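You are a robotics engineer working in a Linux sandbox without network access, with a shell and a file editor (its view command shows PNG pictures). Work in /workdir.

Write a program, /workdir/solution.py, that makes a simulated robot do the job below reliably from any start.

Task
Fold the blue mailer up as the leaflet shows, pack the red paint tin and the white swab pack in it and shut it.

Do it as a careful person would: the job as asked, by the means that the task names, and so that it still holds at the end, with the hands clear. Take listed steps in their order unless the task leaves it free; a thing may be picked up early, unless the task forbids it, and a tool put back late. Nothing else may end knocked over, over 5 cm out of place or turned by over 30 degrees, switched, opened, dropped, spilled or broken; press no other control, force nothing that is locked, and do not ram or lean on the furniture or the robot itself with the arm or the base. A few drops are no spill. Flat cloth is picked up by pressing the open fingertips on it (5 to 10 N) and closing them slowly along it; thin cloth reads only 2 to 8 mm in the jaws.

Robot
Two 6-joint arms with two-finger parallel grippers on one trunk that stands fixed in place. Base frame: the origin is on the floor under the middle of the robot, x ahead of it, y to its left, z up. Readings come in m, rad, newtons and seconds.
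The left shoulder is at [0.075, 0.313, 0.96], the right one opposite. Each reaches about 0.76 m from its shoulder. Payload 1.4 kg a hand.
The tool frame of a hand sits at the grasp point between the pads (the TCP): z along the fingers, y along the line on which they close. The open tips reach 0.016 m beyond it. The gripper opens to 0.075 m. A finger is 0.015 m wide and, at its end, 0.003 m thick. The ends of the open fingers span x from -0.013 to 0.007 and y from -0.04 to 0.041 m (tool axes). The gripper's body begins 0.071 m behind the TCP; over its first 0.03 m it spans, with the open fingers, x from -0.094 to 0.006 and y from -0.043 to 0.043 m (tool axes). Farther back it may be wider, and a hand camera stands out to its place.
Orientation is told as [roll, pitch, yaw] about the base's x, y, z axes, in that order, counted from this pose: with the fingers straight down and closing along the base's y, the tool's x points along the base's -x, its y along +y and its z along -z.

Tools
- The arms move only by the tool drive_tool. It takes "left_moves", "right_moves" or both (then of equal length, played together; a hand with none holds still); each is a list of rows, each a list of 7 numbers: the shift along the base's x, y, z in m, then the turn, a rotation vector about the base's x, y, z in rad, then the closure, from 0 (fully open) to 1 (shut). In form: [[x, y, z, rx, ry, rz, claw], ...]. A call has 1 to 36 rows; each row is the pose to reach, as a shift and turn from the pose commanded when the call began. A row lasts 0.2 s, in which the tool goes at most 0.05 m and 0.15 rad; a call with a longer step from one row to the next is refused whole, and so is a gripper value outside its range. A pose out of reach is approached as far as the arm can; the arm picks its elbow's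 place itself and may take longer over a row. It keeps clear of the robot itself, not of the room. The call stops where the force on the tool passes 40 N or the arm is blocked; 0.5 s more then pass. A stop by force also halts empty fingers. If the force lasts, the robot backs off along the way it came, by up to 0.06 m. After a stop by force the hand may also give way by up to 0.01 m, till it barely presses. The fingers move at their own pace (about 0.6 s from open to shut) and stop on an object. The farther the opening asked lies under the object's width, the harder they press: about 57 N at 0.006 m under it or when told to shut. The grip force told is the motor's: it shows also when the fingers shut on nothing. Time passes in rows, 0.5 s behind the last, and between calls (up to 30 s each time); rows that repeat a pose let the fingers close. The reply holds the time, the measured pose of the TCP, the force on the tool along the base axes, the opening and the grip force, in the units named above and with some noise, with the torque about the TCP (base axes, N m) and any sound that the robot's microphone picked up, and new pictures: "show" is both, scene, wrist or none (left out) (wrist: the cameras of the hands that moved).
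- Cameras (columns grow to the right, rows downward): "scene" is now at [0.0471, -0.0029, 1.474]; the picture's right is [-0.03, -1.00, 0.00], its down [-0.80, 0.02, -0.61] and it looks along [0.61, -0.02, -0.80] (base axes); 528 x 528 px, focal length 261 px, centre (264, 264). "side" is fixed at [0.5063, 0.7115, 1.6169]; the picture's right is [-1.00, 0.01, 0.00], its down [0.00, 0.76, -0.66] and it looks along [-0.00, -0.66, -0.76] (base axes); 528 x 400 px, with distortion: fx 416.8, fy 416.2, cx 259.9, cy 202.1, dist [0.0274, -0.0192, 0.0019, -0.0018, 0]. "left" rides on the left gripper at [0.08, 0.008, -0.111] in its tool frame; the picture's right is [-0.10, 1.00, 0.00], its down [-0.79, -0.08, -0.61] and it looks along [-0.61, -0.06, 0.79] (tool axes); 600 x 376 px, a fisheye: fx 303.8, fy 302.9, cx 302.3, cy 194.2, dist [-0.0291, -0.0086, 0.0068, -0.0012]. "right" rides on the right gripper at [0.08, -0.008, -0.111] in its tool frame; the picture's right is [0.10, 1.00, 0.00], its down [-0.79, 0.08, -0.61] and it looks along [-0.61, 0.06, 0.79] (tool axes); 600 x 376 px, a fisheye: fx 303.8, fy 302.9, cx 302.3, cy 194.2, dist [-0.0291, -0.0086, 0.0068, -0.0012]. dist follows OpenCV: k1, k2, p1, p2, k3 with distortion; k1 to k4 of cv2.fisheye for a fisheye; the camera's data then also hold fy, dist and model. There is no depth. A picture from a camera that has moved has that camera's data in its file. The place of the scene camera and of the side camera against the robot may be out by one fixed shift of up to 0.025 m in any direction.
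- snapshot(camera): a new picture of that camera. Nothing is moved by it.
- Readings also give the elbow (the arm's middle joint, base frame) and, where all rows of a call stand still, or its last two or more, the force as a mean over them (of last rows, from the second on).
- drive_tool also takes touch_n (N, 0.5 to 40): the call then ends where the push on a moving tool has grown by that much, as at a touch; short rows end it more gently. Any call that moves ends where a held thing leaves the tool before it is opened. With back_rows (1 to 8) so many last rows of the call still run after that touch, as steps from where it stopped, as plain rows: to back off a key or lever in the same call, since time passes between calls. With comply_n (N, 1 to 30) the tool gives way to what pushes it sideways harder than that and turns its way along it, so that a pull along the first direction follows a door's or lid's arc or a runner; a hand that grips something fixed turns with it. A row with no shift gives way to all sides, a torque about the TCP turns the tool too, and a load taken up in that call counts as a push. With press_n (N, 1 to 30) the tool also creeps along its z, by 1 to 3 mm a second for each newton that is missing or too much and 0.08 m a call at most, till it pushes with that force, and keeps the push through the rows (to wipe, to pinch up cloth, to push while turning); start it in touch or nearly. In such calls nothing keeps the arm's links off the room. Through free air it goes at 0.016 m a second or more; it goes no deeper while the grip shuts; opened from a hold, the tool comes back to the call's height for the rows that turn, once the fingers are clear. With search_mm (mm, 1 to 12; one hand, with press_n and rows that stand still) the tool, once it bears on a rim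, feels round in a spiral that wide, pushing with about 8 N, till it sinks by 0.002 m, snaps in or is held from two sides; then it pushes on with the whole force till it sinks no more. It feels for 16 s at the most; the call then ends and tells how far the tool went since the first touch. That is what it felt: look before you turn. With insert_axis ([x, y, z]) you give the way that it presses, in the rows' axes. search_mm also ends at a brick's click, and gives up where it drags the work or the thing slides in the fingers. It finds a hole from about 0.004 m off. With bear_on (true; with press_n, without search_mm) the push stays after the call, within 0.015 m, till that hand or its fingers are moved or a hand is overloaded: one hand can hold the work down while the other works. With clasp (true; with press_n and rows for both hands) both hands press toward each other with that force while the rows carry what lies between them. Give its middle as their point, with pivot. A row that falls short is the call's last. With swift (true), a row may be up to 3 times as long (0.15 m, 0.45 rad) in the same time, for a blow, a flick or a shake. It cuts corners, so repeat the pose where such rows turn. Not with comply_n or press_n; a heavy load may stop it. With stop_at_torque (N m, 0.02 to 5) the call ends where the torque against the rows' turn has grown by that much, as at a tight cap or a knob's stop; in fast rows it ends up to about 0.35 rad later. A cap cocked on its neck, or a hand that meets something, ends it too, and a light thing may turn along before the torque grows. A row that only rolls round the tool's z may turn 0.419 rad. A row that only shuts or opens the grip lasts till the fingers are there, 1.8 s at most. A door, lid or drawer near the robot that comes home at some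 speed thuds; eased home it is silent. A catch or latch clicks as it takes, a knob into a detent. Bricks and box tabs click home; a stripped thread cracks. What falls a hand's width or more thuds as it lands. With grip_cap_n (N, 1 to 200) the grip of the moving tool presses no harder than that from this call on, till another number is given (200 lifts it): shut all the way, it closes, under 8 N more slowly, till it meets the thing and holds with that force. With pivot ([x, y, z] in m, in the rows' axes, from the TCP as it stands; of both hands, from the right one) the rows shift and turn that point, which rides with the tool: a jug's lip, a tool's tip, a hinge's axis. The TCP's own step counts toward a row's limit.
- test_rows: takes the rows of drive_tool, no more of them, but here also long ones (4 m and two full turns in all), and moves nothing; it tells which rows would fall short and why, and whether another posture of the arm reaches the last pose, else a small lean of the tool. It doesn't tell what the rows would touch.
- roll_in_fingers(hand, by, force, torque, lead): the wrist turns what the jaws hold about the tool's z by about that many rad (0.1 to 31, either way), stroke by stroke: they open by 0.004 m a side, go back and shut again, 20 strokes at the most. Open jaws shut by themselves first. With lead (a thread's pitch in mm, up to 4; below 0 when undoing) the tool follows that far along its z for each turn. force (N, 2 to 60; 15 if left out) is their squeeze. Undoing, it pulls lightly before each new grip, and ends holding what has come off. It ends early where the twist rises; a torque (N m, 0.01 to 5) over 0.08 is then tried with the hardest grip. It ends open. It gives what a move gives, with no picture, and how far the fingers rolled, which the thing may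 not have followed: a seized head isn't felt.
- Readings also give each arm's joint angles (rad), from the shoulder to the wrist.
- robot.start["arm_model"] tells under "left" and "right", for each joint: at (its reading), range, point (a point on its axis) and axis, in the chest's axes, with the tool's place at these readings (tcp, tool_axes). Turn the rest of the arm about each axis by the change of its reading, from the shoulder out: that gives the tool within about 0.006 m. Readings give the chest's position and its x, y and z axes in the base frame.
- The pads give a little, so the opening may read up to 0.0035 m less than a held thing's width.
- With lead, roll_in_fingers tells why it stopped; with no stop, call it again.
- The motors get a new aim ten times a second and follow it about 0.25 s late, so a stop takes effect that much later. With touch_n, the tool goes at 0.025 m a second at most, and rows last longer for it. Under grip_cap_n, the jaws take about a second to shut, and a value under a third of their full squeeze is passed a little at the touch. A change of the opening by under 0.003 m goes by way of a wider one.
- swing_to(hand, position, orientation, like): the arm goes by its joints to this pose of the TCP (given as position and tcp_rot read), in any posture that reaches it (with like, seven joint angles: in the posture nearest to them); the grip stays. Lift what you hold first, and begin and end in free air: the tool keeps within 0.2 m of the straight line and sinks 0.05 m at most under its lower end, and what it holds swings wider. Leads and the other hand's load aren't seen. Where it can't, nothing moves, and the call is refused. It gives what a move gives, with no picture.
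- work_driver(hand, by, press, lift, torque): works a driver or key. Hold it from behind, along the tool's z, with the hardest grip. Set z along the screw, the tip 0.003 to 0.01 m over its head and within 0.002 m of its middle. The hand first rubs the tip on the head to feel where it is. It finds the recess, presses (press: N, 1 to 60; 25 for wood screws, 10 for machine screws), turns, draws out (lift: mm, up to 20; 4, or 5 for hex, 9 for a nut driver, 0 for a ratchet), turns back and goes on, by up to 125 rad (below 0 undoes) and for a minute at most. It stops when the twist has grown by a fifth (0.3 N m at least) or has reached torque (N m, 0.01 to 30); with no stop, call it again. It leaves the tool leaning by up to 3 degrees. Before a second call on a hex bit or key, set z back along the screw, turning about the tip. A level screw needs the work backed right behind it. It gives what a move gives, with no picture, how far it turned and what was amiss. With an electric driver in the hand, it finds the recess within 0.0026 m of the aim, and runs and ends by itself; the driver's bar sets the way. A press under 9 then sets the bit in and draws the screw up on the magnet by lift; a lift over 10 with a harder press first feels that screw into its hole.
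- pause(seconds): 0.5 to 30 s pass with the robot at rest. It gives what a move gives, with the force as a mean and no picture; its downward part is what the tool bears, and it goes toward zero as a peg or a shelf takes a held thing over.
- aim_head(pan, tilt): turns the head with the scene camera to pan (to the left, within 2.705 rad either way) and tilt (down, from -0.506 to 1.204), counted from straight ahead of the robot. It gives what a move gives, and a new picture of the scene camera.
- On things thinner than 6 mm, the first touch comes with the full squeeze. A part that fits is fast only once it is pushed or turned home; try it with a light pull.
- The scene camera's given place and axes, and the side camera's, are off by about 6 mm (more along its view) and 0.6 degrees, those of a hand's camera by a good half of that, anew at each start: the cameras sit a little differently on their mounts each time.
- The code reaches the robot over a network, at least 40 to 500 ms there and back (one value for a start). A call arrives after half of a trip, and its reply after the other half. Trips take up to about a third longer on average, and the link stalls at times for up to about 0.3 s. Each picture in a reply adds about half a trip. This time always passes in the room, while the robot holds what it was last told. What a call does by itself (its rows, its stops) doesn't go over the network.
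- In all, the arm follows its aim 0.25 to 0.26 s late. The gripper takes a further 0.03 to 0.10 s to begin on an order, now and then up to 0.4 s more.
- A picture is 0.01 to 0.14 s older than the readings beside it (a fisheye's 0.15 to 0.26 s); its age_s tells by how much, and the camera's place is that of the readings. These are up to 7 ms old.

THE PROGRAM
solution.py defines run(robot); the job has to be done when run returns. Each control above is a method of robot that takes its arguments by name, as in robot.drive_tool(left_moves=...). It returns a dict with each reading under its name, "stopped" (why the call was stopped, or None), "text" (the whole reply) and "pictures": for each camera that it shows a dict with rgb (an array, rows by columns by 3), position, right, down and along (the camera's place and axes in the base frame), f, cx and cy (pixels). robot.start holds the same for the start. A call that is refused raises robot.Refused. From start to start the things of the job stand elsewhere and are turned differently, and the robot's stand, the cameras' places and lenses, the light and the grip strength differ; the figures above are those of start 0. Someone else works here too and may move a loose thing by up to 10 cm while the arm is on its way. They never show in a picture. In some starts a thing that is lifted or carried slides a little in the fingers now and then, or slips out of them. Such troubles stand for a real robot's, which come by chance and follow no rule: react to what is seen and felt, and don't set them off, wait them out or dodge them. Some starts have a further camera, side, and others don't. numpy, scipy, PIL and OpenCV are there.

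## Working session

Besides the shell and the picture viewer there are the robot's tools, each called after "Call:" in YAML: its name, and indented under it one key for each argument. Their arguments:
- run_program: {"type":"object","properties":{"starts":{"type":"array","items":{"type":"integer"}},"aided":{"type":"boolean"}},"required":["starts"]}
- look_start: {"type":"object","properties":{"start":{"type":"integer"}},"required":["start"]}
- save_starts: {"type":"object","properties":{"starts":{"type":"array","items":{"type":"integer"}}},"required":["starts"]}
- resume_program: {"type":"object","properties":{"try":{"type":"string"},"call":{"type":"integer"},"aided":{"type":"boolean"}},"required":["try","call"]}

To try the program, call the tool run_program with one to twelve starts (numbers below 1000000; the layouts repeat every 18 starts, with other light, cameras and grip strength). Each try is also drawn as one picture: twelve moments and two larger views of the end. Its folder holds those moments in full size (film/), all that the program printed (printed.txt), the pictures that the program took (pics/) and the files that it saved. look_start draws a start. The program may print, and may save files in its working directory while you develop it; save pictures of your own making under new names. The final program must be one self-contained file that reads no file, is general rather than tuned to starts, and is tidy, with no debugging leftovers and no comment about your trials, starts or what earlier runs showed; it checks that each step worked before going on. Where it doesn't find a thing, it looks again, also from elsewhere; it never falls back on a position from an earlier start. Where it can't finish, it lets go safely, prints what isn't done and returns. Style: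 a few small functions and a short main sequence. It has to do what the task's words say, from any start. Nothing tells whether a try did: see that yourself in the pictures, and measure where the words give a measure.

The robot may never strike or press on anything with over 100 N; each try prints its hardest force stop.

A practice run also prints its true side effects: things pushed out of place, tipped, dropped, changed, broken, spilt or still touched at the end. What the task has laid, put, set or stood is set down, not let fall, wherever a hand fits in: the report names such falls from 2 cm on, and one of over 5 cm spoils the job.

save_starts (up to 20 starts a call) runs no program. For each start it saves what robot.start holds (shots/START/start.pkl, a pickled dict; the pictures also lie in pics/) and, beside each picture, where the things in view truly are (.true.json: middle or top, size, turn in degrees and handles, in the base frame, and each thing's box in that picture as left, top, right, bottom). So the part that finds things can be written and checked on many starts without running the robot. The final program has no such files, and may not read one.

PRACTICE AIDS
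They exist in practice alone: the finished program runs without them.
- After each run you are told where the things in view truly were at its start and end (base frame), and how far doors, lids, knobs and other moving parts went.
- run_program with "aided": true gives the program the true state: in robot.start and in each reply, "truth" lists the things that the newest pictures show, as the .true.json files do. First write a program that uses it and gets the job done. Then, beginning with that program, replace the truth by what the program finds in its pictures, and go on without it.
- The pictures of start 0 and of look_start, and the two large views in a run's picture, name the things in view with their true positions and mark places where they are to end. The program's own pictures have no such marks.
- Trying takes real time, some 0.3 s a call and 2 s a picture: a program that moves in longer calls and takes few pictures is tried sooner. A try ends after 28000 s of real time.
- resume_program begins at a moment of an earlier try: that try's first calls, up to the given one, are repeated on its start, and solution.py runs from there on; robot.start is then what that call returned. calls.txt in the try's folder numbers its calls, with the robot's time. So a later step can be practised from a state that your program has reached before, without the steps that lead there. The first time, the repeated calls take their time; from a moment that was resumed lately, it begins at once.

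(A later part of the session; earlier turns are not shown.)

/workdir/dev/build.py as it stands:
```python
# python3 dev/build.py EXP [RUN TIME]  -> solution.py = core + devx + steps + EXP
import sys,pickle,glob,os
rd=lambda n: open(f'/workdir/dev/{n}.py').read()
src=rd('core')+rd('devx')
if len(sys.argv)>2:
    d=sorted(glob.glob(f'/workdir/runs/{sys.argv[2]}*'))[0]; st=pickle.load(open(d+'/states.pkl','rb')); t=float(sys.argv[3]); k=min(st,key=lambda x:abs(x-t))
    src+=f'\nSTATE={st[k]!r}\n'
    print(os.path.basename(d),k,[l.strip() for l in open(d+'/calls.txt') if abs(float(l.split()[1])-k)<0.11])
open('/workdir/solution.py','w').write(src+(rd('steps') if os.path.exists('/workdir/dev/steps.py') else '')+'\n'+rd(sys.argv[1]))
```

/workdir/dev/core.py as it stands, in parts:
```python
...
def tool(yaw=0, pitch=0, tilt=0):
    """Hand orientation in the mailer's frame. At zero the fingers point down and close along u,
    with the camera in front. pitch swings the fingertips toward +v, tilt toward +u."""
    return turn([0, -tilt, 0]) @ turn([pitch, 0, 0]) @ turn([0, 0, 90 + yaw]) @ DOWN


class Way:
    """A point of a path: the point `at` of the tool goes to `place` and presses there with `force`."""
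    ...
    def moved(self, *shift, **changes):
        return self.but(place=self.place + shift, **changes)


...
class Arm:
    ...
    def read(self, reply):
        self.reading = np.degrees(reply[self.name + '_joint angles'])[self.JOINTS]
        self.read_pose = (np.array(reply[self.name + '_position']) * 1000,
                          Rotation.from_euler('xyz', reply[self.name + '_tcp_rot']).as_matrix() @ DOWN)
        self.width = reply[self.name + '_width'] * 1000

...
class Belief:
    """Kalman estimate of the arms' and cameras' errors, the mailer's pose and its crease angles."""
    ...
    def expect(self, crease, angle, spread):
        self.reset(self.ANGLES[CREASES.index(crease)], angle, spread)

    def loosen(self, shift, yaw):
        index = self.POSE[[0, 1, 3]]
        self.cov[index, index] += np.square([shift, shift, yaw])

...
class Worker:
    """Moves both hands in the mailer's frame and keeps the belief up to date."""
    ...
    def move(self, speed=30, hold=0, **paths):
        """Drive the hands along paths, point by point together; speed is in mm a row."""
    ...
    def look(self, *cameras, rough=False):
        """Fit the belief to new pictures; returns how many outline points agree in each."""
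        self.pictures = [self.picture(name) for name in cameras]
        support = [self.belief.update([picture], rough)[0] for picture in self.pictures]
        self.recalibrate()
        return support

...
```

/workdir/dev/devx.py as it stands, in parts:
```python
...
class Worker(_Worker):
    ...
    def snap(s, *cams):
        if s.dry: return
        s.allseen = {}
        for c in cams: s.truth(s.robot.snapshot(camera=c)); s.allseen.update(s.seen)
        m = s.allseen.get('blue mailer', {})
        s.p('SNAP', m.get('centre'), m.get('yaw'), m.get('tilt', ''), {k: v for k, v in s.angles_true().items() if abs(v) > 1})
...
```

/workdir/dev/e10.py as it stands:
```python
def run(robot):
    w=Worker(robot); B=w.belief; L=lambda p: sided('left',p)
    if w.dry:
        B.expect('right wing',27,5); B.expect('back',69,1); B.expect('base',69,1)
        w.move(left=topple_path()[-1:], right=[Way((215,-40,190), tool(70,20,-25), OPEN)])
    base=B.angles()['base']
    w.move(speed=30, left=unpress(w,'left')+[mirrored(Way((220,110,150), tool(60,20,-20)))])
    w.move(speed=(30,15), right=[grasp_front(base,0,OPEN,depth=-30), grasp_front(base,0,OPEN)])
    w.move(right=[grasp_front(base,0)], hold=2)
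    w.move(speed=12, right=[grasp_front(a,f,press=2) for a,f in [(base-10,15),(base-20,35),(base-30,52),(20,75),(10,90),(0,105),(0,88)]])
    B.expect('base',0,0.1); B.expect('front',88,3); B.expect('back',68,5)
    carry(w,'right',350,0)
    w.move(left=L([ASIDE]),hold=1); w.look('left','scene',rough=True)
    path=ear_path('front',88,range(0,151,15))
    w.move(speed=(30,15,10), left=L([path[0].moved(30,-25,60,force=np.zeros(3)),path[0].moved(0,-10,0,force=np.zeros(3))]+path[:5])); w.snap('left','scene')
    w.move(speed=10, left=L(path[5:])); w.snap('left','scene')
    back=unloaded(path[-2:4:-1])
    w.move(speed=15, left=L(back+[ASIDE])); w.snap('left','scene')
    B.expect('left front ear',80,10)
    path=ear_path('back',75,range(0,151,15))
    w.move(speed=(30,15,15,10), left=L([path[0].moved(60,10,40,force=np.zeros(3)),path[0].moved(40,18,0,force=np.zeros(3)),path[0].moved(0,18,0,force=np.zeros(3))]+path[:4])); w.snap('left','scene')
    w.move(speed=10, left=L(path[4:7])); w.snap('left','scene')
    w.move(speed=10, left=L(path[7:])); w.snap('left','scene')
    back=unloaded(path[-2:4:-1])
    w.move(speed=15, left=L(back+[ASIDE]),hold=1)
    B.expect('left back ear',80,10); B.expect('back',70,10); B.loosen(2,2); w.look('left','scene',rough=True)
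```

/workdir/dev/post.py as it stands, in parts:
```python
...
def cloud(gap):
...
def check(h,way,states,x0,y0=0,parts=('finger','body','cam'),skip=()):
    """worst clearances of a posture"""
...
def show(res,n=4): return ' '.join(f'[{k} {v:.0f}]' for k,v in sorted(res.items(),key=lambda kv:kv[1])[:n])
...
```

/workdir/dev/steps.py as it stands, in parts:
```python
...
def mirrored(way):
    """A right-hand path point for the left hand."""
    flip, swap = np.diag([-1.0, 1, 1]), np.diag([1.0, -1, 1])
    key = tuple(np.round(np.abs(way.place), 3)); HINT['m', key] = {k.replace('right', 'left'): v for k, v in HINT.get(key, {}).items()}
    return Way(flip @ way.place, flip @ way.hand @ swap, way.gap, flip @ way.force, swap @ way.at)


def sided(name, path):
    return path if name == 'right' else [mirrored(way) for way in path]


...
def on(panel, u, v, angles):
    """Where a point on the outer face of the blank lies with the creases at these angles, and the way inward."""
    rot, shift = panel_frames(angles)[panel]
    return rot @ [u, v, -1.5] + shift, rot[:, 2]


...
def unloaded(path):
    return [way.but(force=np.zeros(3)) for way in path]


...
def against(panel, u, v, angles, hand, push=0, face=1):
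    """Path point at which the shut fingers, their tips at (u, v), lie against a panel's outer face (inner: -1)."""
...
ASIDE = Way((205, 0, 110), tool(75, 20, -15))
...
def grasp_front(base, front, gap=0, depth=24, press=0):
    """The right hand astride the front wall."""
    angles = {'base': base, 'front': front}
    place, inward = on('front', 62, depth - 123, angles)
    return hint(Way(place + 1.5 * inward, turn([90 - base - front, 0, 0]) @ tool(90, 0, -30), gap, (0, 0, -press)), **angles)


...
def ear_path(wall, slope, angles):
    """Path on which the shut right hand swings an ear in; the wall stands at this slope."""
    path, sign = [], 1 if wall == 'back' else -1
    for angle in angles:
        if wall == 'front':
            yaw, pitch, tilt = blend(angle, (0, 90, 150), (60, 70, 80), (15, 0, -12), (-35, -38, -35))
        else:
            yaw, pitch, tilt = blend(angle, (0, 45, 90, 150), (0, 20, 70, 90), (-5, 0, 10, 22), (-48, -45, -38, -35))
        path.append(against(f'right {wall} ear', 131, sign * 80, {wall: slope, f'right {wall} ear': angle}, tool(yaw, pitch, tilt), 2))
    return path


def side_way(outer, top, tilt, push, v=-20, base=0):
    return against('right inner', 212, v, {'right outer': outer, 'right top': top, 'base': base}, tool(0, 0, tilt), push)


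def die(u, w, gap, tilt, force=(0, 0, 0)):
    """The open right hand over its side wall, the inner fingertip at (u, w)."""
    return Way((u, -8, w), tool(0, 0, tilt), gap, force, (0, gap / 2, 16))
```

```bash
cd /workdir/dev; sed -i 's|^exec(open(.\/workdir\/dev\/core.py.).read()); |HINT={}; hint=lambda w,**k: w\nexec(open("/workdir/dev/core.py").read()); |' post.py; cat > /tmp/q.py <<'EOF'
import sys; sys.path.insert(0,'/workdir/dev')
from post import *
hold=grasp_front(0,88); hold=mirrored(hold)
HC=np.concatenate(list(cloud(0).values()))@hold.hand.T+hold.place-hold.hand@hold.at
from scipy.spatial import cKDTree; T=cKDTree(HC)
for wall,sg,slopes in (('back',1,(66,80,98)),('front',-1,(88,))):
  for ang in (0,30,60,90,120,145):
    out=[]
    for yaw,pitch,tilt in itertools.product((0,30,60,90),(-30,-15,0,15,30),(-60,-45,-30,-15)):
        H=tool(yaw,pitch,tilt); res={}
        for sl in slopes:
            st={wall:sl,f'right {wall} ear':ang}; way=against(f'right {wall} ear',131,sg*80,st,H)
            p,inw=on(f'right {wall} ear',131,sg*80,st); off=(p-way.place)@inw
            st={'back':75,'front':88,'right wing':27,'right front ear':80,**st}
            for k,v in check('right',way,[st],350,skip=(f'right {wall} ear',)).items(): res[k]=min(v,res.get(k,99))
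            res['off']=min(res.get('off',99),(20-off)*2)
            res['hands']=min(res.get('hands',99),T.query(np.concatenate(list(cloud(0).values()))@H.T+way.place-H@way.at)[0].min()-35)
        out.append((min(res.values()),(yaw,pitch,tilt),res))
    print(wall,ang)
    for s,g,res in sorted(out,key=lambda t:-t[0])[:4]: print('  ',round(s),g,show(res,3))
EOF
time python3 /tmp/q.py
```

```text
back 0
   20 (0, -15, -45) [off 20] [body/right wing 22] [body/table 23]
   19 (30, -15, -45) [off 19] [body/right wing 20] [body/table 39]
   16 (30, -15, -60) [body/table 16] [cam/table 21] [off 24]
   15 (0, 0, -60) [off 15] [body/table 15] [body/right inner 21]
back 30
   20 (30, -15, -60) [body/table 20] [cam/table 24] [body/right wing 26]
   19 (0, 0, -45) [body/right wing 19] [off 27] [body/right inner 44]
   18 (0, 0, -60) [body/right inner 18] [body/table 21] [off 27]
   17 (30, 0, -60) [cam/table 17] [body/right inner 23] [body/table 24]
back 60
   16 (0, 0, -60) [body/right inner 16] [body/table 19] [off 31]
   13 (0, 15, -60) [body/right inner 13] [body/table 16] [off 29]
   12 (0, 30, -45) [body/right wing 12] [off 28] [body/right inner 31]
   10 (30, 0, -60) [body/right wing 10] [cam/table 14] [body/right inner 19]
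back 90
   12 (0, 15, -60) [body/right inner 12] [body/table 15] [body/right wing 17]
   11 (0, 0, -60) [body/right wing 11] [body/right inner 14] [body/table 17]
   7 (0, 30, -60) [body/right inner 7] [body/table 10] [body/right top 18]
   4 (0, -15, -60) [body/table 4] [body/right wing 5] [body/right inner 11]
back 120
   3 (0, 30, -60) [finger/right front ear 3] [body/right wing 5] [body/right top 8]
   3 (0, 15, -60) [body/right wing 3] [body/right inner 13] [body/right top 15]
   -4 (0, 0, -60) [body/right wing -4] [finger/right wing 13] [finger/back 13]
   -13 (0, -15, -60) [body/right wing -13] [finger/back 1] [body/table 4]
back 145
   -5 (90, 30, -30) [finger/right front ear -5] [body/right wing -5] [body/right front ear -3]
   -14 (90, 30, -15) [hands -14] [body/front -1] [body/right front ear 4]
   -14 (90, 15, -15) [hands -14] [body/right wing -14] [body/lid -9]
   -18 (90, 30, -45) [finger/right front ear -18] [body/right wing -7] [body/right front ear 2]
front 0
   34 (90, 15, -30) [off 34] [plate 34] [finger/front 44]
   25 (90, 15, -45) [plate 25] [cam/table 27] [off 34]
   20 (90, 0, -45) [off 20] [cam/table 35] [cam/right inner 59]
   19 (90, 0, -30) [off 19] [finger/front 42] [plate 63]
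front 30
   28 (90, 15, -45) [cam/table 28] [off 29] [plate 42]
   25 (90, 15, -30) [off 25] [finger/front 39] [plate 52]
   24 (90, 0, -45) [off 24] [cam/table 36] [cam/right inner 59]
   22 (60, 15, -45) [off 22] [plate 24] [cam/table 28]
front 60
   27 (60, 15, -45) [off 27] [cam/table 29] [body/right wing 40]
   27 (90, 15, -45) [off 27] [cam/table 29] [finger/front 45]
   26 (90, 0, -45) [off 26] [cam/table 36] [body/right wing 47]
   21 (30, 0, -45) [body/right wing 21] [off 24] [finger/right wing 35]
front 90
   27 (90, 0, -45) [off 27] [cam/table 36] [body/right wing 38]
   27 (60, 15, -45) [body/right wing 27] [off 28] [cam/table 29]
   26 (90, 15, -45) [off 26] [cam/table 29] [finger/front 35]
   25 (30, 15, -45) [plate 25] [body/right wing 29] [off 32]
front 120
   28 (60, 15, -45) [finger/front 28] [cam/table 29] [off 31]
   26 (90, 0, -45) [off 26] [cam/right inner 34] [cam/table 36]
   21 (30, 15, -45) [body/right wing 21] [plate 23] [finger/front 26]
   21 (0, 15, -45) [body/right wing 21] [plate 23] [off 29]
front 145
   22 (90, 0, -45) [finger/front 22] [off 28] [cam/right inner 33]
   19 (90, -15, -45) [body/right wing 19] [cam/right inner 26] [cam/table 29]
   19 (60, 0, -45) [finger/front 19] [body/right wing 24] [off 34]
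   16 (0, 15, -30) [plate 16] [finger/front 17] [off 25]
real	0m40.803s
user	0m40.246s
sys	0m0.068s
```

```bash
cd /workdir; python3 - <<'EOF'
s=open('dev/steps.py').read()
s=s.replace("(0, 90, 150), (60, 70, 80), (15, 0, -12), (-35, -38, -35))","(0, 90, 150), (90, 80, 80), (12, 8, -5), (-38, -43, -43))")
s=s.replace("(0, 45, 90, 150), (0, 20, 70, 90), (-5, 0, 10, 22), (-48, -45, -38, -35))","(0, 60, 90, 135), (10, 0, 0, 0), (-12, 5, 18, 32), (-52, -57, -58, -58))")
open('dev/steps.py','w').write(s)
s=open('dev/e10.py').read()
i=s.index("    path=ear_path('front'")
s=s[:i]+'''    path=ear_path('back',80,range(0,136,15))
    w.move(speed=(30,15,15,10), left=L(unloaded([path[0].moved(70,10,50),path[0].moved(40,22,5),path[0].moved(0,22,0)])+path[:4])); w.snap('left','scene')
    w.move(speed=10, left=L(path[4:7])); w.snap('left','scene')
    w.move(speed=10, left=L(path[7:])); w.snap('left','scene')
    w.move(speed=15, left=L(unloaded(path[-2:5:-1]+[path[6].moved(70,-10,30)]))); w.snap('left','scene')
    B.expect('left back ear',75,10)
    path=ear_path('front',88,range(0,151,15))
    w.move(speed=(30,30,15,10), left=L(unloaded([ASIDE.moved(-20,-30,0),path[0].moved(20,-15,60),path[0].moved(0,-10,0)])+path[:5])); w.snap('left','scene')
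    w.move(speed=10, left=L(path[5:])); w.snap('left','scene')
    w.move(speed=15, left=L(unloaded(path[-2:5:-1]+[ASIDE])),hold=1)
    B.expect('left front ear',80,10); B.expect('back',70,10); B.loosen(2,2); w.look('left','scene',rough=True)
'''
open('dev/e10.py','w').write(s)
EOF
python3 dev/build.py e10 037 122.5; python3 dev/dry.py 10 c x=299
```

```text
037_start10 122.5 ['65 122.5 s drive_tool']
time 44
leg 7 {'r': [62, 2, 149]} {'base': 69, 'front': 0} [r tip/front -8] [r finger/front -9]
leg 8 {'r': [62, -13, 141]} {'base': 59, 'front': 15} [r tip/front -8] [r finger/front -9]
```

Call:
resume_program:
  try: "037_start10"
  call: 65
  aided: true

```text
start 10: the program ran to its end; ended at 180 s after 29 calls; force stops 0; side effects: kit box front is still touched; picture: runs/039_start10/film.png
truly, at the start (base frame, m): blue mailer middle [0.344, -0.004, 0.741], turned -76.0 degrees; red paint tin middle [0.382, 0.308, 0.749], turned 156.0 degrees; blue mailer inside top [0.348, -0.003, 0.743], turned -76.0 degrees; white swab pack middle [0.27, -0.332, 0.75], turned -10.0 degrees; blue mailer right wall top middle [0.385, -0.166, 0.741], turned to 0.0 degrees (shut 90.0, open 0.0); blue mailer right inner wall middle [0.394, -0.2, 0.741], turned to 0.0 degrees (shut 90.0, open 0.0); blue mailer right outer wall middle [0.376, -0.131, 0.741], turned to -0.0 degrees (shut 90.0, open 0.0); blue mailer right front ear middle [0.287, -0.144, 0.741], turned to -0.0 degrees (shut 90.0, open 0.0); blue mailer right back ear middle [0.461, -0.1, 0.741], turned to 0.0 degrees (shut 90.0, open 0.0); blue mailer left front ear middle [0.227, 0.091, 0.741], turned to -0.0 degrees (shut 90.0, open 0.0); blue mailer left outer wall middle [0.312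, 0.123, 0.741], turned to -0.0 degrees (shut 90.0, open 0.0); blue mailer left wall top middle [0.303, 0.157, 0.741], turned to 0.0 degrees (shut 90.0, open 0.0); blue mailer front wall middle [0.256, -0.027, 0.741], turned to 0.0 degrees (shut 90.0, open 0.0); blue mailer left inner wall middle [0.294, 0.192, 0.741], turned to 0.0 degrees (shut 90.0, open 0.0); blue mailer left back ear middle [0.402, 0.135, 0.741], turned to 0.0 degrees (shut 90.0, open 0.0); blue mailer back wall middle [0.433, 0.018, 0.741], turned to -0.0 degrees (shut 90.0, open 0.0)
truly, at the end (base frame, m): blue mailer middle [0.348, -0.004, 0.742], turned -91.0 degrees; red paint tin middle [0.382, 0.308, 0.749], turned 156.0 degrees; blue mailer inside top [0.352, -0.005, 0.743], turned -91.0 degrees; white swab pack middle [0.27, -0.332, 0.75], turned -10.0 degrees; blue mailer right front ear middle [0.285, -0.125, 0.773], turned to 0.0 degrees (shut 90.0, open 0.0); blue mailer front wall middle [0.287, -0.003, 0.774], turned to 86.8 degrees (shut 90.0, open 0.0); blue mailer right outer wall middle [0.346, -0.135, 0.742], turned to 0.3 degrees (shut 90.0, open 0.0); blue mailer left inner wall middle [0.352, 0.198, 0.742], turned to -0.0 degrees (shut 90.0, open 0.0); blue mailer right wall top middle [0.345, -0.171, 0.742], turned to 0.0 degrees (shut 90.0, open 0.0); blue mailer left wall top middle [0.351, 0.162, 0.742], turned to 1.1 degrees (shut 90.0, open 0.0); blue mailer right back ear middle [0.416, -0.127, 0.771], turned to -4.5 degrees (shut 90.0, open 0.0); blue mailer left outer wall middle [0.35, 0.127, 0.742], turned to 0.1 degrees (shut 90.0, open 0.0); blue mailer left front ear middle [0.315, 0.091, 0.774], turned to 89.7 degrees (shut 90.0, open 0.0); blue mailer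 back wall middle [0.416, -0.006, 0.773], turned to 73.2 degrees (shut 90.0, open 0.0); blue mailer left lid wing middle [0.445, 0.105, 0.859], turned to 0.1 degrees (shut 90.0, open 0.0); blue mailer left back ear middle [0.394, 0.099, 0.779], turned to 70.3 degrees (shut 90.0, open 0.0)
truly, parts that move: blue mailer right wall top turns from 90 (shut) to 0 (open) degrees: 0 at the start, 0 to 0 on the way, 0 at the end; blue mailer right inner wall turns from 90 (shut) to 0 (open) degrees: 0 at the start, 0 to 0 on the way, 0 at the end; blue mailer right outer wall turns from 90 (shut) to 0 (open) degrees: -0 at the start, -0 to 0.4 on the way, 0.3 at the end; blue mailer right front ear turns from 90 (shut) to 0 (open) degrees: -0 at the start, -0 to -0 on the way, 0 at the end; blue mailer right back ear turns from 90 (shut) to 0 (open) degrees: 0 at the start, -7.4 to 0 on the way, -4.5 at the end; blue mailer left front ear turns from 90 (shut) to 0 (open) degrees: -0 at the start, -0 to 162.9 on the way, 89.7 at the end; blue mailer left outer wall turns from 90 (shut) to 0 (open) degrees: -0 at the start, -0.1 to 0.1 on the way, 0.1 at the end; blue mailer left wall top turns from 90 (shut) to 0 (open) degrees: 0 at the start, 0 to 1.2 on the way, 1.1 at the end
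```

```bash
cd /workdir; cat $(ls -d runs/* | tail -1)/out.txt | cut -c1-260; python3 dev/mon.py last 4 0.65 scene@: left@:
```

```text
t=125.7 l at [-220.1  110.6  150.9] err [-0.1  0.7  1. ] F [-1.6 -2.2 -0.1] w0.0 
t=128.7 r at [ 61.6   1.8 146.4] err [-0.2 -0.8 -2.8] F [ 0.7  0.9 -2. ] w74.7 
t=130.8 r at [ 61.9   2.1 146.4] err [ 0.  -0.6 -2.8] F [ 0.5  0.7 -2.4] w2.4 
t=135.2 r at [ 61.4 -57.7  41.4] err [-0.5  2.5 -0.1] F [ 0.2 -2.3 -0.6] w2.4 
t=137.0 r at [ 65.2 -16.   39.3] err [-0.7 -1.3 -2.3] F [-0.7  4.2 -2.2] w2.4 
t=139.0 l at [-206.7   -1.1  109.6] err [-1.6 -1.  -0.3] F [-0.5 -2.6 -1. ] w0.0 
LOOK ('left', 'scene') [118, 233] [346.5  -0.5 740.5 -89.6] true [0.339, -0.001, 0.741] -90.0 front=88/87.9 back=67/68.4 lid=2/? lbe=-7/-4.5 rbe=-6/-4.4 rw=20/?
t=148.8 l at [-123.2   38.1   24.6] err [ 2.3 -4.3 -1. ] F [ 1.9 -5.7  3.7] w0.0 
SNAP [0.339, -0.001, 0.741] -90.0 0 {'left back ear': 47.8, 'left top': 1.1, 'front': 88.0, 'left front ear': 1.2, 'right back ear': -4.5, 'back': 80.6}
t=152.4 l at [-97.1  24.1  27.4] err [ 2.6 -3.  -1. ] F [ 1.9 -2.9  3.7] w0.0 
SNAP [0.339, -0.001, 0.741] -90.0 0 {'left back ear': 89.5, 'left top': 1.1, 'front': 88.0, 'left front ear': 1.2, 'back': 81.8, 'right back ear': -4.5}
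t=155.8 l at [-72.4  37.2  30.3] err [0.2 2.9 3.1] F [ 1.2 -0.2  0.7] w0.0 
SNAP [0.34, -0.001, 0.741] -90.0 0 {'left back ear': 129.3, 'front': 88.0, 'left top': 1.1, 'back': 71.6, 'left front ear': 1.2}
t=159.9 l at [-170.8   17.    57.8] err [-1.1 -0.1 -0.6] F [-0.6 -0.1  2.5] w0.0 
SNAP [0.34, -0.001, 0.741] -90.0 0 {'left top': 1.1, 'front': 88.0, 'left back ear': 70.3, 'left front ear': 1.2, 'right back ear': -4.5, 'back': 72.4}
t=168.5 l at [-117.4  -35.5   24.9] err [ 3.3 -2.4  1.6] F [ 2.5  4.8 -2.9] w0.0 
SNAP [0.348, -0.005, 0.742] -91.0 0 {'left front ear': 43.7, 'left top': 1.1, 'front': 86.9, 'left back ear': 70.3, 'right back ear': -4.5, 'back': 73.2}
t=172.9 l at [-67.6 -40.1  21.6] err [-0.7 -3.4 -1.6] F [ 1.8  1.4 -0.9] w0.0 
SNAP [0.348, -0.005, 0.742] -91.0 0 {'left front ear': 162.8, 'front': 86.9, 'left back ear': 70.3, 'left top': 1.1, 'right back ear': -4.5, 'back': 73.2}
t=178.3 l at [-205.9    0.6  110.6] err [-0.8  0.7  0.7] F [-0.5 -0.6  1. ] w0.0 
LOOK ('left', 'scene') [118, 216] [354.1  -2.4 740.6 -90.8] true [0.348, -0.004, 0.742] -91.0 front=88/86.8 back=71/73.2 lid=2/? lfe=77/89.7 lbe=74/70.3 rbe=-6/-4.5 rw=21/?
```

View /workdir/pics/a.png

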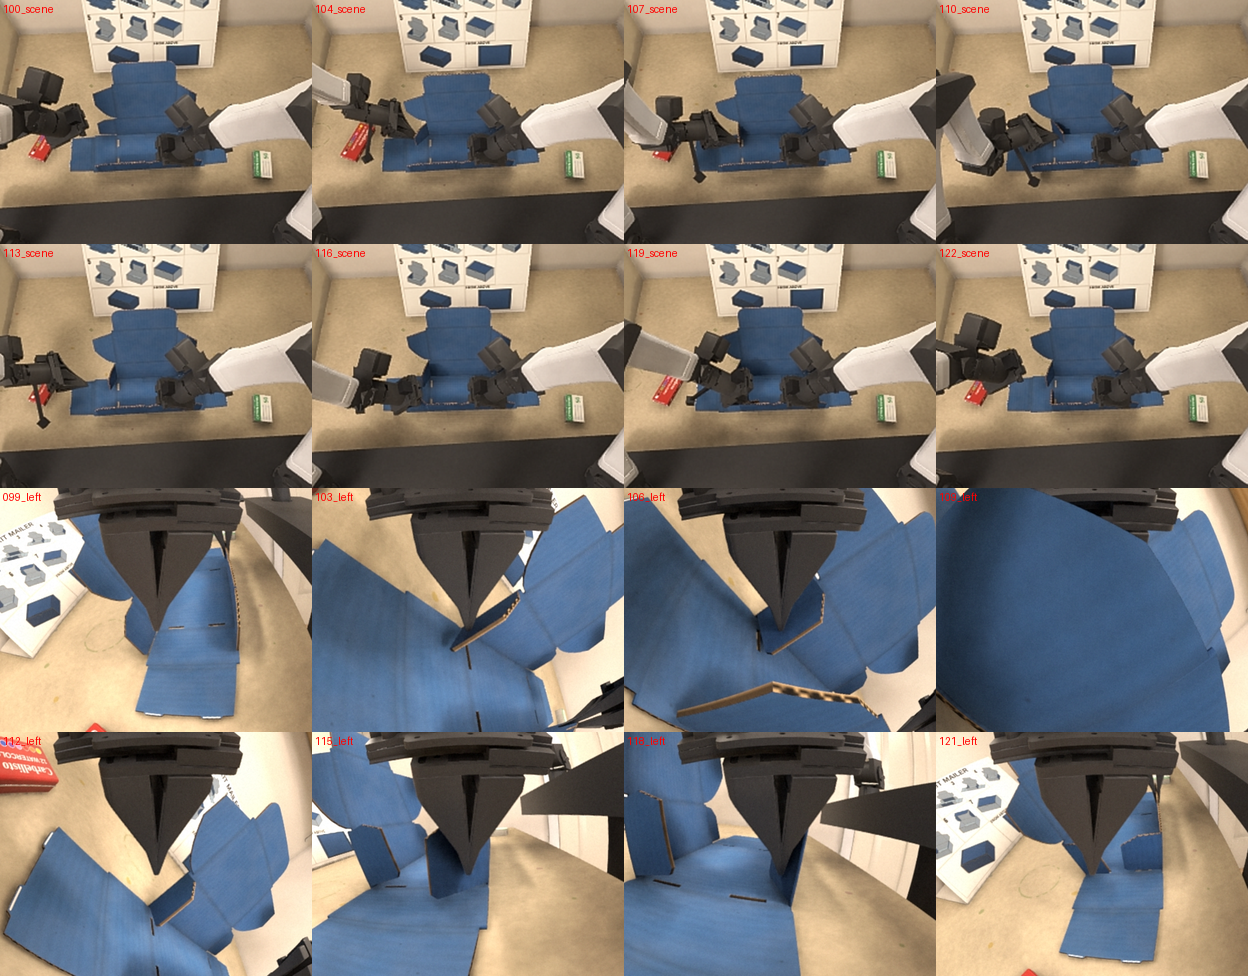

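```bash
cd /workdir
cat > dev/e11.py <<'EOF'
def run(robot):
    w=Worker(robot); B=w.belief; L=lambda p: sided('left',p)
    if w.dry:
        B.expect('right wing',27,5); B.expect('back',72,1); B.expect('front',88,1); B.expect('left front ear',90,1); B.expect('left back ear',70,1)
        w.move(left=L([ASIDE]), right=[grasp_front(0,88)])
    first=side_way(0,0,-55,0,v=-35,base=18)
    w.move(speed=(20,12), right=[grasp_front(20,68)], left=L([first.moved(45,-10,30),first.moved(38,-5,-3),first.moved(0,0,-3)]))
    w.snap('left','scene')
    w.move(speed=8, right=[grasp_front(0,84,press=3)], left=L([side_way(15,0,-55,2,v=-30)]))
    w.snap('left','scene')
    w.move(speed=12, left=L([side_way(a,0,t,1.5) for a,t in ((30,-55),(45,-50),(60,-45),(75,-38),(90,-30))]))
    w.snap('left','scene')
    for part in (((15,-28),(30,-25)),((45,-22),(60,-20)),((75,-18),(90,-15))):
        w.move(speed=8, left=L([side_way(92,a,t,2.5,v=-10) for a,t in part]))
        w.snap('left','scene')
EOF
python3 dev/build.py e11 039 178.3; python3 dev/dry.py 10 c x=354
```

```text
039_start10 178.3 ['92 178.3 s drive_tool']
time 20
leg 3 {'l': [-250, -47, -7]} {} [l tip/table -10] [l body/table 1]
leg 4 {'l': [-212, -42, -7]} {} [l tip/table -10] [l body/table 1] [l tip/left inner -9]
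leg 5 {'r': [62, -63, 41], 'l': [-212, -30, 15]} {'base': 0, 'front': 84, 'left outer': 15, 'left top': 0} [l tip/table -6] [l tip/left inner -8] [l finger/left inner -3]
```

```bash
cd /workdir; python3 - <<'EOF'
s=open('dev/e11.py').read()
s=s.replace("first=side_way(0,0,-55,0,v=-35,base=18)","first=Way((212,-42,8),tool(0,10,-55))")
s=s.replace("grasp_front(20,68)","grasp_front(22,66)").replace("first.moved(38,-5,-3),first.moved(0,0,-3)","first.moved(35,-5,0),first").replace("side_way(15,0,-55,2,v=-30)","side_way(20,0,-55,2,v=-30)")
open('dev/e11.py','w').write(s)
EOF
python3 dev/build.py e11 039 178.3; python3 dev/dry.py 10 c x=354
```

```text
039_start10 178.3 ['92 178.3 s drive_tool']
time 20
leg 2 {'r': [62, -52, 86], 'l': [-257, -52, 38]} {'base': 22, 'front': 66} [l plate 15]
leg 5 {'r': [62, -63, 41], 'l': [-210, -30, 27]} {'base': 0, 'front': 84, 'left outer': 20, 'left top': 0} [l tip/left inner -8]
```

Call:
resume_program:
  try: "039_start10"
  call: 92
  aided: true

```text
start 10: the program ran to its end; ended at 205 s after 18 calls; force stops 0; side effects: kit box front is still touched; kit box left inner is still touched; picture: runs/040_start10/film.png
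truly, at the start (base frame, m): blue mailer middle [0.344, -0.004, 0.741], turned -76.0 degrees; red paint tin middle [0.382, 0.308, 0.749], turned 156.0 degrees; blue mailer inside top [0.348, -0.003, 0.743], turned -76.0 degrees; white swab pack middle [0.27, -0.332, 0.75], turned -10.0 degrees; blue mailer right wall top middle [0.385, -0.166, 0.741], turned to 0.0 degrees (shut 90.0, open 0.0); blue mailer right inner wall middle [0.394, -0.2, 0.741], turned to 0.0 degrees (shut 90.0, open 0.0); blue mailer right outer wall middle [0.376, -0.131, 0.741], turned to -0.0 degrees (shut 90.0, open 0.0); blue mailer right front ear middle [0.287, -0.144, 0.741], turned to -0.0 degrees (shut 90.0, open 0.0); blue mailer right back ear middle [0.461, -0.1, 0.741], turned to 0.0 degrees (shut 90.0, open 0.0); blue mailer left front ear middle [0.227, 0.091, 0.741], turned to -0.0 degrees (shut 90.0, open 0.0); blue mailer left outer wall middle [0.312, 0.123, 0.741], turned to -0.0 degrees (shut 90.0, open 0.0); blue mailer left wall top middle [0.303, 0.157, 0.741], turned to 0.0 degrees (shut 90.0, open 0.0); blue mailer front wall middle [0.256, -0.027, 0.741], turned to 0.0 degrees (shut 90.0, open 0.0); blue mailer left inner wall middle [0.294, 0.192, 0.741], turned to 0.0 degrees (shut 90.0, open 0.0); blue mailer left back ear middle [0.402, 0.135, 0.741], turned to 0.0 degrees (shut 90.0, open 0.0); blue mailer back wall middle [0.433, 0.018, 0.741], turned to -0.0 degrees (shut 90.0, open 0.0)
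truly, at the end (base frame, m): blue mailer middle [0.355, -0.011, 0.741], turned -93.0 degrees; red paint tin middle [0.382, 0.308, 0.749], turned 156.0 degrees; blue mailer inside top [0.359, -0.011, 0.743], turned -93.0 degrees; white swab pack middle [0.27, -0.332, 0.75], turned -10.0 degrees; blue mailer left inner wall middle [0.359, 0.05, 0.809], turned to 35.8 degrees (shut 90.0, open 0.0); blue mailer left wall top middle [0.361, 0.085, 0.808], turned to 56.2 degrees (shut 90.0, open 0.0); blue mailer right front ear middle [0.285, -0.128, 0.772], turned to 0.0 degrees (shut 90.0, open 0.0); blue mailer left front ear middle [0.324, 0.086, 0.776], turned to 89.7 degrees (shut 90.0, open 0.0); blue mailer left outer wall middle [0.361, 0.088, 0.774], turned to 90.1 degrees (shut 90.0, open 0.0); blue mailer front wall middle [0.292, -0.007, 0.773], turned to 82.5 degrees (shut 90.0, open 0.0); blue mailer left back ear middle [0.405, 0.078, 0.78], turned to 98.3 degrees (shut 90.0, open 0.0); blue mailer right outer wall middle [0.348, -0.141, 0.742], turned to 0.4 degrees (shut 90.0, open 0.0); blue mailer back wall middle [0.425, -0.015, 0.772], turned to 70.8 degrees (shut 90.0, open 0.0); blue mailer right wall top middle [0.345, -0.177, 0.742], turned to 0.0 degrees (shut 90.0, open 0.0); blue mailer lid middle [0.454, -0.016, 0.857], turned to 0.0 degrees (shut 90.0, open 0.0); blue mailer left lid wing middle [0.461, 0.095, 0.858], turned to 0.1 degrees (shut 90.0, open 0.0)
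truly, parts that move: blue mailer right wall top turns from 90 (shut) to 0 (open) degrees: 0 at the start, 0 to 0 on the way, 0 at the end; blue mailer right inner wall turns from 90 (shut) to 0 (open) degrees: 0 at the start, 0 to 0 on the way, 0 at the end; blue mailer right outer wall turns from 90 (shut) to 0 (open) degrees: -0 at the start, -0 to 0.4 on the way, 0.4 at the end; blue mailer right front ear turns from 90 (shut) to 0 (open) degrees: -0 at the start, -0 to -0 on the way, 0 at the end; blue mailer right back ear turns from 90 (shut) to 0 (open) degrees: 0 at the start, -7.4 to 0 on the way, -4.5 at the end; blue mailer left front ear turns from 90 (shut) to 0 (open) degrees: -0 at the start, -0 to 162.9 on the way, 89.7 at the end; blue mailer left outer wall turns from 90 (shut) to 0 (open) degrees: -0 at the start, -0.1 to 91.3 on the way, 90.1 at the end; blue mailer left wall top turns from 90 (shut) to 0 (open) degrees: 0 at the start, 0 to 56.2 on the way, 56.2 at the end
```

```bash
cd /workdir; cat $(ls -d runs/* | tail -1)/out.txt | cut -c1-260; python3 dev/mon.py last 4 0.65 scene@: left@:
```

```text
t=183.6 r at [ 60.4 -49.3  87. ] err [-1.5  2.3  1.2] F [ 1.1  0.2 -0.6] w2.4 
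t=183.6 l at [-212.7  -43.1    8. ] err [-0.7 -1.  -0. ] F [ 1.6 -2.3  2.9] w0.0 
SNAP [0.353, -0.003, 0.766] -91.0 24 {'front': 63.7, 'left top': 1.1, 'left front ear': 89.7, 'right back ear': -4.5, 'left back ear': 70.2, 'back': 73.1, 'base': 24}
t=187.2 r at [ 63.6 -57.3  39.1] err [ 1.7  5.8 -2.3] F [-0.6 -1.2 -5.4] w2.4 
t=187.2 l at [-207.   -33.4   31.4] err [ 2.8 -3.2  4. ] F [1.3 0.6 0.1] w0.0 
SNAP [0.355, -0.01, 0.741] -93.0 0 {'left inner': 6.9, 'front': 82.7, 'left top': 7.6, 'left outer': 12.8, 'left front ear': 89.6, 'right back ear': -4.5, 'back': 72.9, 'left back ear': 70.2}
t=192.7 l at [-99.6 -22.3 115.5] err [ 2.6 -2.2  0.1] F [0.3 0.6 0.8] w0.0 
SNAP [0.355, -0.011, 0.741] -93.0 0 {'left inner': 6.5, 'left top': 7.3, 'front': 82.6, 'left front ear': 89.6, 'left outer': 81.7, 'left back ear': 86.2, 'right back ear': -4.5, 'back': 70.5}
t=196.2 l at [-69.5 -12.9 110.1] err [ 3.1 -2.8  0.4] F [ 3.2  2.8 -0.9] w0.0 
SNAP [0.355, -0.011, 0.741] -93.0 0 {'left inner': 12.7, 'left top': 14.4, 'front': 82.5, 'left front ear': 97.3, 'left outer': 91.2, 'left back ear': 93.2, 'right back ear': -4.5}
t=199.4 l at [-49.5 -13.2  92.2] err [ 4.2 -3.2  0.9] F [ 2.3  2.8 -2.2] w0.0 
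SNAP [0.355, -0.011, 0.741] -93.0 0 {'left inner': 14.1, 'left top': 44.3, 'front': 82.5, 'left front ear': 98.7, 'left outer': 91.3, 'left back ear': 97.9, 'back': 70.6}
t=202.8 l at [-44.1 -12.7  69.8] err [ 2.9 -2.6  2.4] F [ 0.9  2.5 -3.8] w0.0 
SNAP [0.355, -0.011, 0.741] -93.0 0 {'left inner': 35.8, 'left top': 56.2, 'left front ear': 89.7, 'left outer': 90.1, 'front': 82.5, 'left back ear': 98.3, 'back': 70.8}
```

View /workdir/pics/a.png

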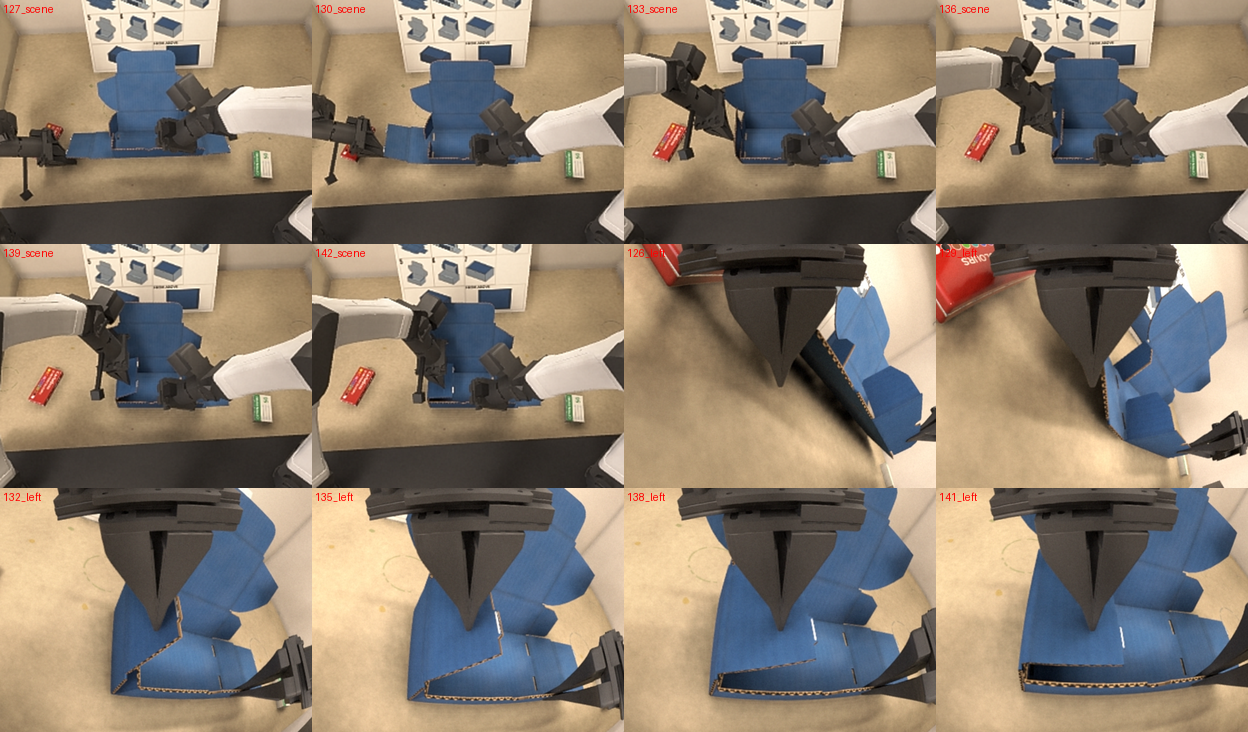

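```bash
cd /workdir
cat > dev/e12.py <<'EOF'
def run(robot):
    w=Worker(robot); B=w.belief; L=lambda p: sided('left',p)
    if w.dry:
        B.expect('right wing',27,5); B.expect('back',72,1); B.expect('front',84,1); B.expect('left front ear',90,1); B.expect('left back ear',90,1); B.expect('left outer',90,1); B.expect('left top',90,1)
        w.move(left=L([side_way(92,90,-15,2.5,v=-10)]), right=[grasp_front(0,84)])
    else:
        B.mean[Belief.POSE[[0,1,3]]] += (7,-7,-2)
    for part in ([die(50,66,40,-15,(0,0,-2.5)), die(52,60,68,-10,(0,0,-2.5))], [die(58,45,62,-5,(1,0,-2.5))], [die(66,30,44,0,(1,0,-2))], [die(76,24,28,0)], [die(83,22,19,0)], [die(87,22,13,0)], [die(90,22,8,0)]):
        w.move(speed=6, left=L(part), hold=1)
        w.snap('left','scene')
    w.move(speed=(6,15), left=L([die(75,22,40,0), die(75,90,40,0), ASIDE]))
    w.snap('left','scene')
EOF
python3 dev/build.py e12 040 202.8; python3 dev/dry.py 10 c x=354
```

```text
040_start10 202.8 ['108 202.8 s drive_tool']
time 19
leg 2 {'l': [-50, -8, 66]} {} [l tip/left inner -12] [l tip/left top -10]
leg 3 {'l': [-52, -8, 60]} {} [l tip/left outer -3] [l tip/left inner -8]
leg 4 {'l': [-58, -8, 45]} {} [l tip/left inner -10]
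leg 5 {'l': [-66, -8, 30]} {} [l finger/left inner -10]
leg 6 {'l': [-76, -8, 24]} {} [l finger/left inner -11]
leg 7 {'l': [-83, -8, 22]} {} [l finger/left inner -10]
leg 8 {'l': [-87, -8, 22]} {} [l tip/left front ear -13] [l tip/left outer -10] [l finger/left front ear -6] [l finger/left back ear -6] [l finger/left outer -13] [l finger/left inner -10]
leg 9 {'l': [-90, -8, 22]} {} [l tip/left front ear -11] [l tip/left outer -8] [l finger/left front ear -7] [l finger/left back ear -7] [l finger/left outer -10] [l finger/left inner -10]
leg 10 {'l': [-75, -8, 22]} {} [l finger/left inner -10]
leg 11 {'l': [-75, -8, 90]} {} [l finger/left inner -9] [l tip/left inner -6]
```

```bash
cd /workdir; python3 - <<'EOF'
s=open('dev/e12.py').read()
s=s.replace("[die(50,66,40,-15,(0,0,-2.5)), die(52,60,68,-10,(0,0,-2.5))], [die(58,45,62,-5,(1,0,-2.5))], [die(66,30,44,0,(1,0,-2))]","[die(46,69,0,3,(0,0,-2.5)), die(46,68,68,3,(0,0,-2.5))], [die(52,56,60,0,(0,0,-2.5)),die(58,45,52,0,(1,0,-2.5))], [die(66,30,40,0,(1,0,-2))]")
open('dev/e12.py','w').write(s)
EOF
python3 dev/build.py e12 040 202.8; python3 dev/dry.py 10 c x=354 | grep -v "^leg.*inner"
```

```text
040_start10 202.8 ['108 202.8 s drive_tool']
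time 20
leg 2 {'l': [-46, -8, 69]} {} [hands 19]
leg 3 {'l': [-46, -8, 68]} {} [hands 24]
```

Call:
resume_program:
  try: "040_start10"
  call: 108
  aided: true

```text
start 10: the program crashed; ended at 216 s after 10 calls; force stops 0; side effects: kit box front is still touched; kit box left front ear is still touched; kit box left inner is still touched; picture: runs/041_start10/film.png
truly, at the start (base frame, m): blue mailer middle [0.344, -0.004, 0.741], turned -76.0 degrees; red paint tin middle [0.382, 0.308, 0.749], turned 156.0 degrees; blue mailer inside top [0.348, -0.003, 0.743], turned -76.0 degrees; white swab pack middle [0.27, -0.332, 0.75], turned -10.0 degrees; blue mailer right wall top middle [0.385, -0.166, 0.741], turned to 0.0 degrees (shut 90.0, open 0.0); blue mailer right inner wall middle [0.394, -0.2, 0.741], turned to 0.0 degrees (shut 90.0, open 0.0); blue mailer right outer wall middle [0.376, -0.131, 0.741], turned to -0.0 degrees (shut 90.0, open 0.0); blue mailer right front ear middle [0.287, -0.144, 0.741], turned to -0.0 degrees (shut 90.0, open 0.0); blue mailer right back ear middle [0.461, -0.1, 0.741], turned to 0.0 degrees (shut 90.0, open 0.0); blue mailer left front ear middle [0.227, 0.091, 0.741], turned to -0.0 degrees (shut 90.0, open 0.0); blue mailer left outer wall middle [0.312, 0.123, 0.741], turned to -0.0 degrees (shut 90.0, open 0.0); blue mailer left wall top middle [0.303, 0.157, 0.741], turned to 0.0 degrees (shut 90.0, open 0.0); blue mailer front wall middle [0.256, -0.027, 0.741], turned to 0.0 degrees (shut 90.0, open 0.0); blue mailer left inner wall middle [0.294, 0.192, 0.741], turned to 0.0 degrees (shut 90.0, open 0.0); blue mailer left back ear middle [0.402, 0.135, 0.741], turned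 to 0.0 degrees (shut 90.0, open 0.0); blue mailer back wall middle [0.433, 0.018, 0.741], turned to -0.0 degrees (shut 90.0, open 0.0)
truly, at the end (base frame, m): blue mailer middle [0.355, -0.01, 0.742], turned -93.0 degrees; red paint tin middle [0.382, 0.308, 0.749], turned 156.0 degrees; blue mailer inside top [0.359, -0.01, 0.743], turned -93.0 degrees; white swab pack middle [0.27, -0.332, 0.75], turned -10.0 degrees; blue mailer left inner wall middle [0.363, 0.137, 0.777], turned to 26.2 degrees (shut 90.0, open 0.0); blue mailer left front ear middle [0.319, 0.103, 0.775], turned to 53.3 degrees (shut 90.0, open 0.0); blue mailer left outer wall middle [0.362, 0.121, 0.742], turned to 1.1 degrees (shut 90.0, open 0.0); blue mailer right front ear middle [0.286, -0.128, 0.773], turned to 0.0 degrees (shut 90.0, open 0.0); blue mailer left wall top middle [0.364, 0.153, 0.746], turned to 92.6 degrees (shut 90.0, open 0.0); blue mailer left back ear middle [0.406, 0.091, 0.779], turned to 70.3 degrees (shut 90.0, open 0.0); blue mailer front wall middle [0.292, -0.007, 0.774], turned to 82.8 degrees (shut 90.0, open 0.0); blue mailer right outer wall middle [0.348, -0.141, 0.742], turned to 0.3 degrees (shut 90.0, open 0.0); blue mailer right wall top middle [0.346, -0.177, 0.742], turned to 0.0 degrees (shut 90.0, open 0.0); blue mailer left lid wing middle [0.46, 0.095, 0.858], turned to 0.1 degrees (shut 90.0, open 0.0); blue mailer right back ear middle [0.419, -0.135, 0.771], turned to -4.6 degrees (shut 90.0, open 0.0); blue mailer back wall middle [0.424, -0.014, 0.773], turned to 71.7 degrees (shut 90.0, open 0.0)
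truly, parts that move: blue mailer right wall top turns from 90 (shut) to 0 (open) degrees: 0 at the start, 0 to 0 on the way, 0 at the end; blue mailer right inner wall turns from 90 (shut) to 0 (open) degrees: 0 at the start, 0 to 0 on the way, 0 at the end; blue mailer right outer wall turns from 90 (shut) to 0 (open) degrees: -0 at the start, -0 to 0.4 on the way, 0.3 at the end; blue mailer right front ear turns from 90 (shut) to 0 (open) degrees: -0 at the start, -0 to -0 on the way, 0 at the end; blue mailer right back ear turns from 90 (shut) to 0 (open) degrees: 0 at the start, -4.6 to 0 on the way, -4.6 at the end; blue mailer left front ear turns from 90 (shut) to 0 (open) degrees: -0 at the start, -0 to 98.7 on the way, 53.3 at the end; blue mailer left outer wall turns from 90 (shut) to 0 (open) degrees: -0 at the start, -0 to 91.3 on the way, 1.1 at the end; blue mailer left wall top turns from 90 (shut) to 0 (open) degrees: 0 at the start, 0 to 95.4 on the way, 92.6 at the end
Traceback (most recent call last):
  File "solution.py", line 873, in run
    w.move(speed=6, left=L(part), hold=1)
    ~~~~~~^^^^^^^^^^^^^^^^^^^^^^^^^^^^^^^
  File "solution.py", line 491, in move
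    self.send(fine[i:i + 36], options)
    ~~~~~~~~~^^^^^^^^^^^^^^^^^^^^^^^^^
  File "solution.py", line 585, in send
    if err: raise err
            ^^^^^^^^^
  File "solution.py", line 576, in send
    try: _Worker.send(s, rows, options); err = None
         ~~~~~~~~~~~~^^^^^^^^^^^^^^^^^^
  File "solution.py", line 507, in send
    raise Trouble('a hand was stopped')
<run_path>.Trouble: a hand was stopped
```

```bash
cd /workdir; cat $(ls -d runs/* | tail -1)/out.txt | cut -c1-260; python3 dev/mon.py last 4 0.65 left@: scene@-4:
```

```text
t=206.5 l at [-54.7 -13.6  62.3] err [-8.6 -5.5 -5.7] F [-2.2 -2.6 -2.1] w68.2 
SNAP [0.355, -0.01, 0.741] -93.0 0 {'left inner': 38.1, 'left front ear': 89.7, 'left top': 62.8, 'left outer': 44.2, 'front': 82.4, 'left back ear': 70.3, 'back': 70.7, 'right back ear': -4.5}
t=210.1 l at [-82.6 -14.7  45.7] err [-24.6  -6.6   0.7] F [ 1.6 -1.  -7.5] w52.0 
SNAP [0.355, -0.01, 0.741] -93.0 0 {'left inner': 36.8, 'left front ear': 89.7, 'left outer': 23.5, 'left top': 79.0, 'left back ear': 57.7, 'front': 82.4, 'back': 74.8, 'right back ear': -4.5}
t=213.3 l at [-100.1  -15.3   29.5] err [-34.   -7.2  -0.4] F [ 3.9 -1.3 -6.3] w40.1 
SNAP [0.355, -0.01, 0.741] -93.0 0 {'left inner': 32.4, 'left front ear': 75.4, 'left outer': 7.9, 'left top': 95.4, 'left back ear': 72.3, 'front': 82.4, 'right back ear': -4.5, 'back': 72.6}
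t=216.1 l at [-132.7  -18.1   34. ] err [0. 0. 0.] F [ 3.5  1.4 -2. ] w28.2 
   >> stopped in row 3 (left hand): the held thing left the tool; the commanded pose is now the measured one []
```

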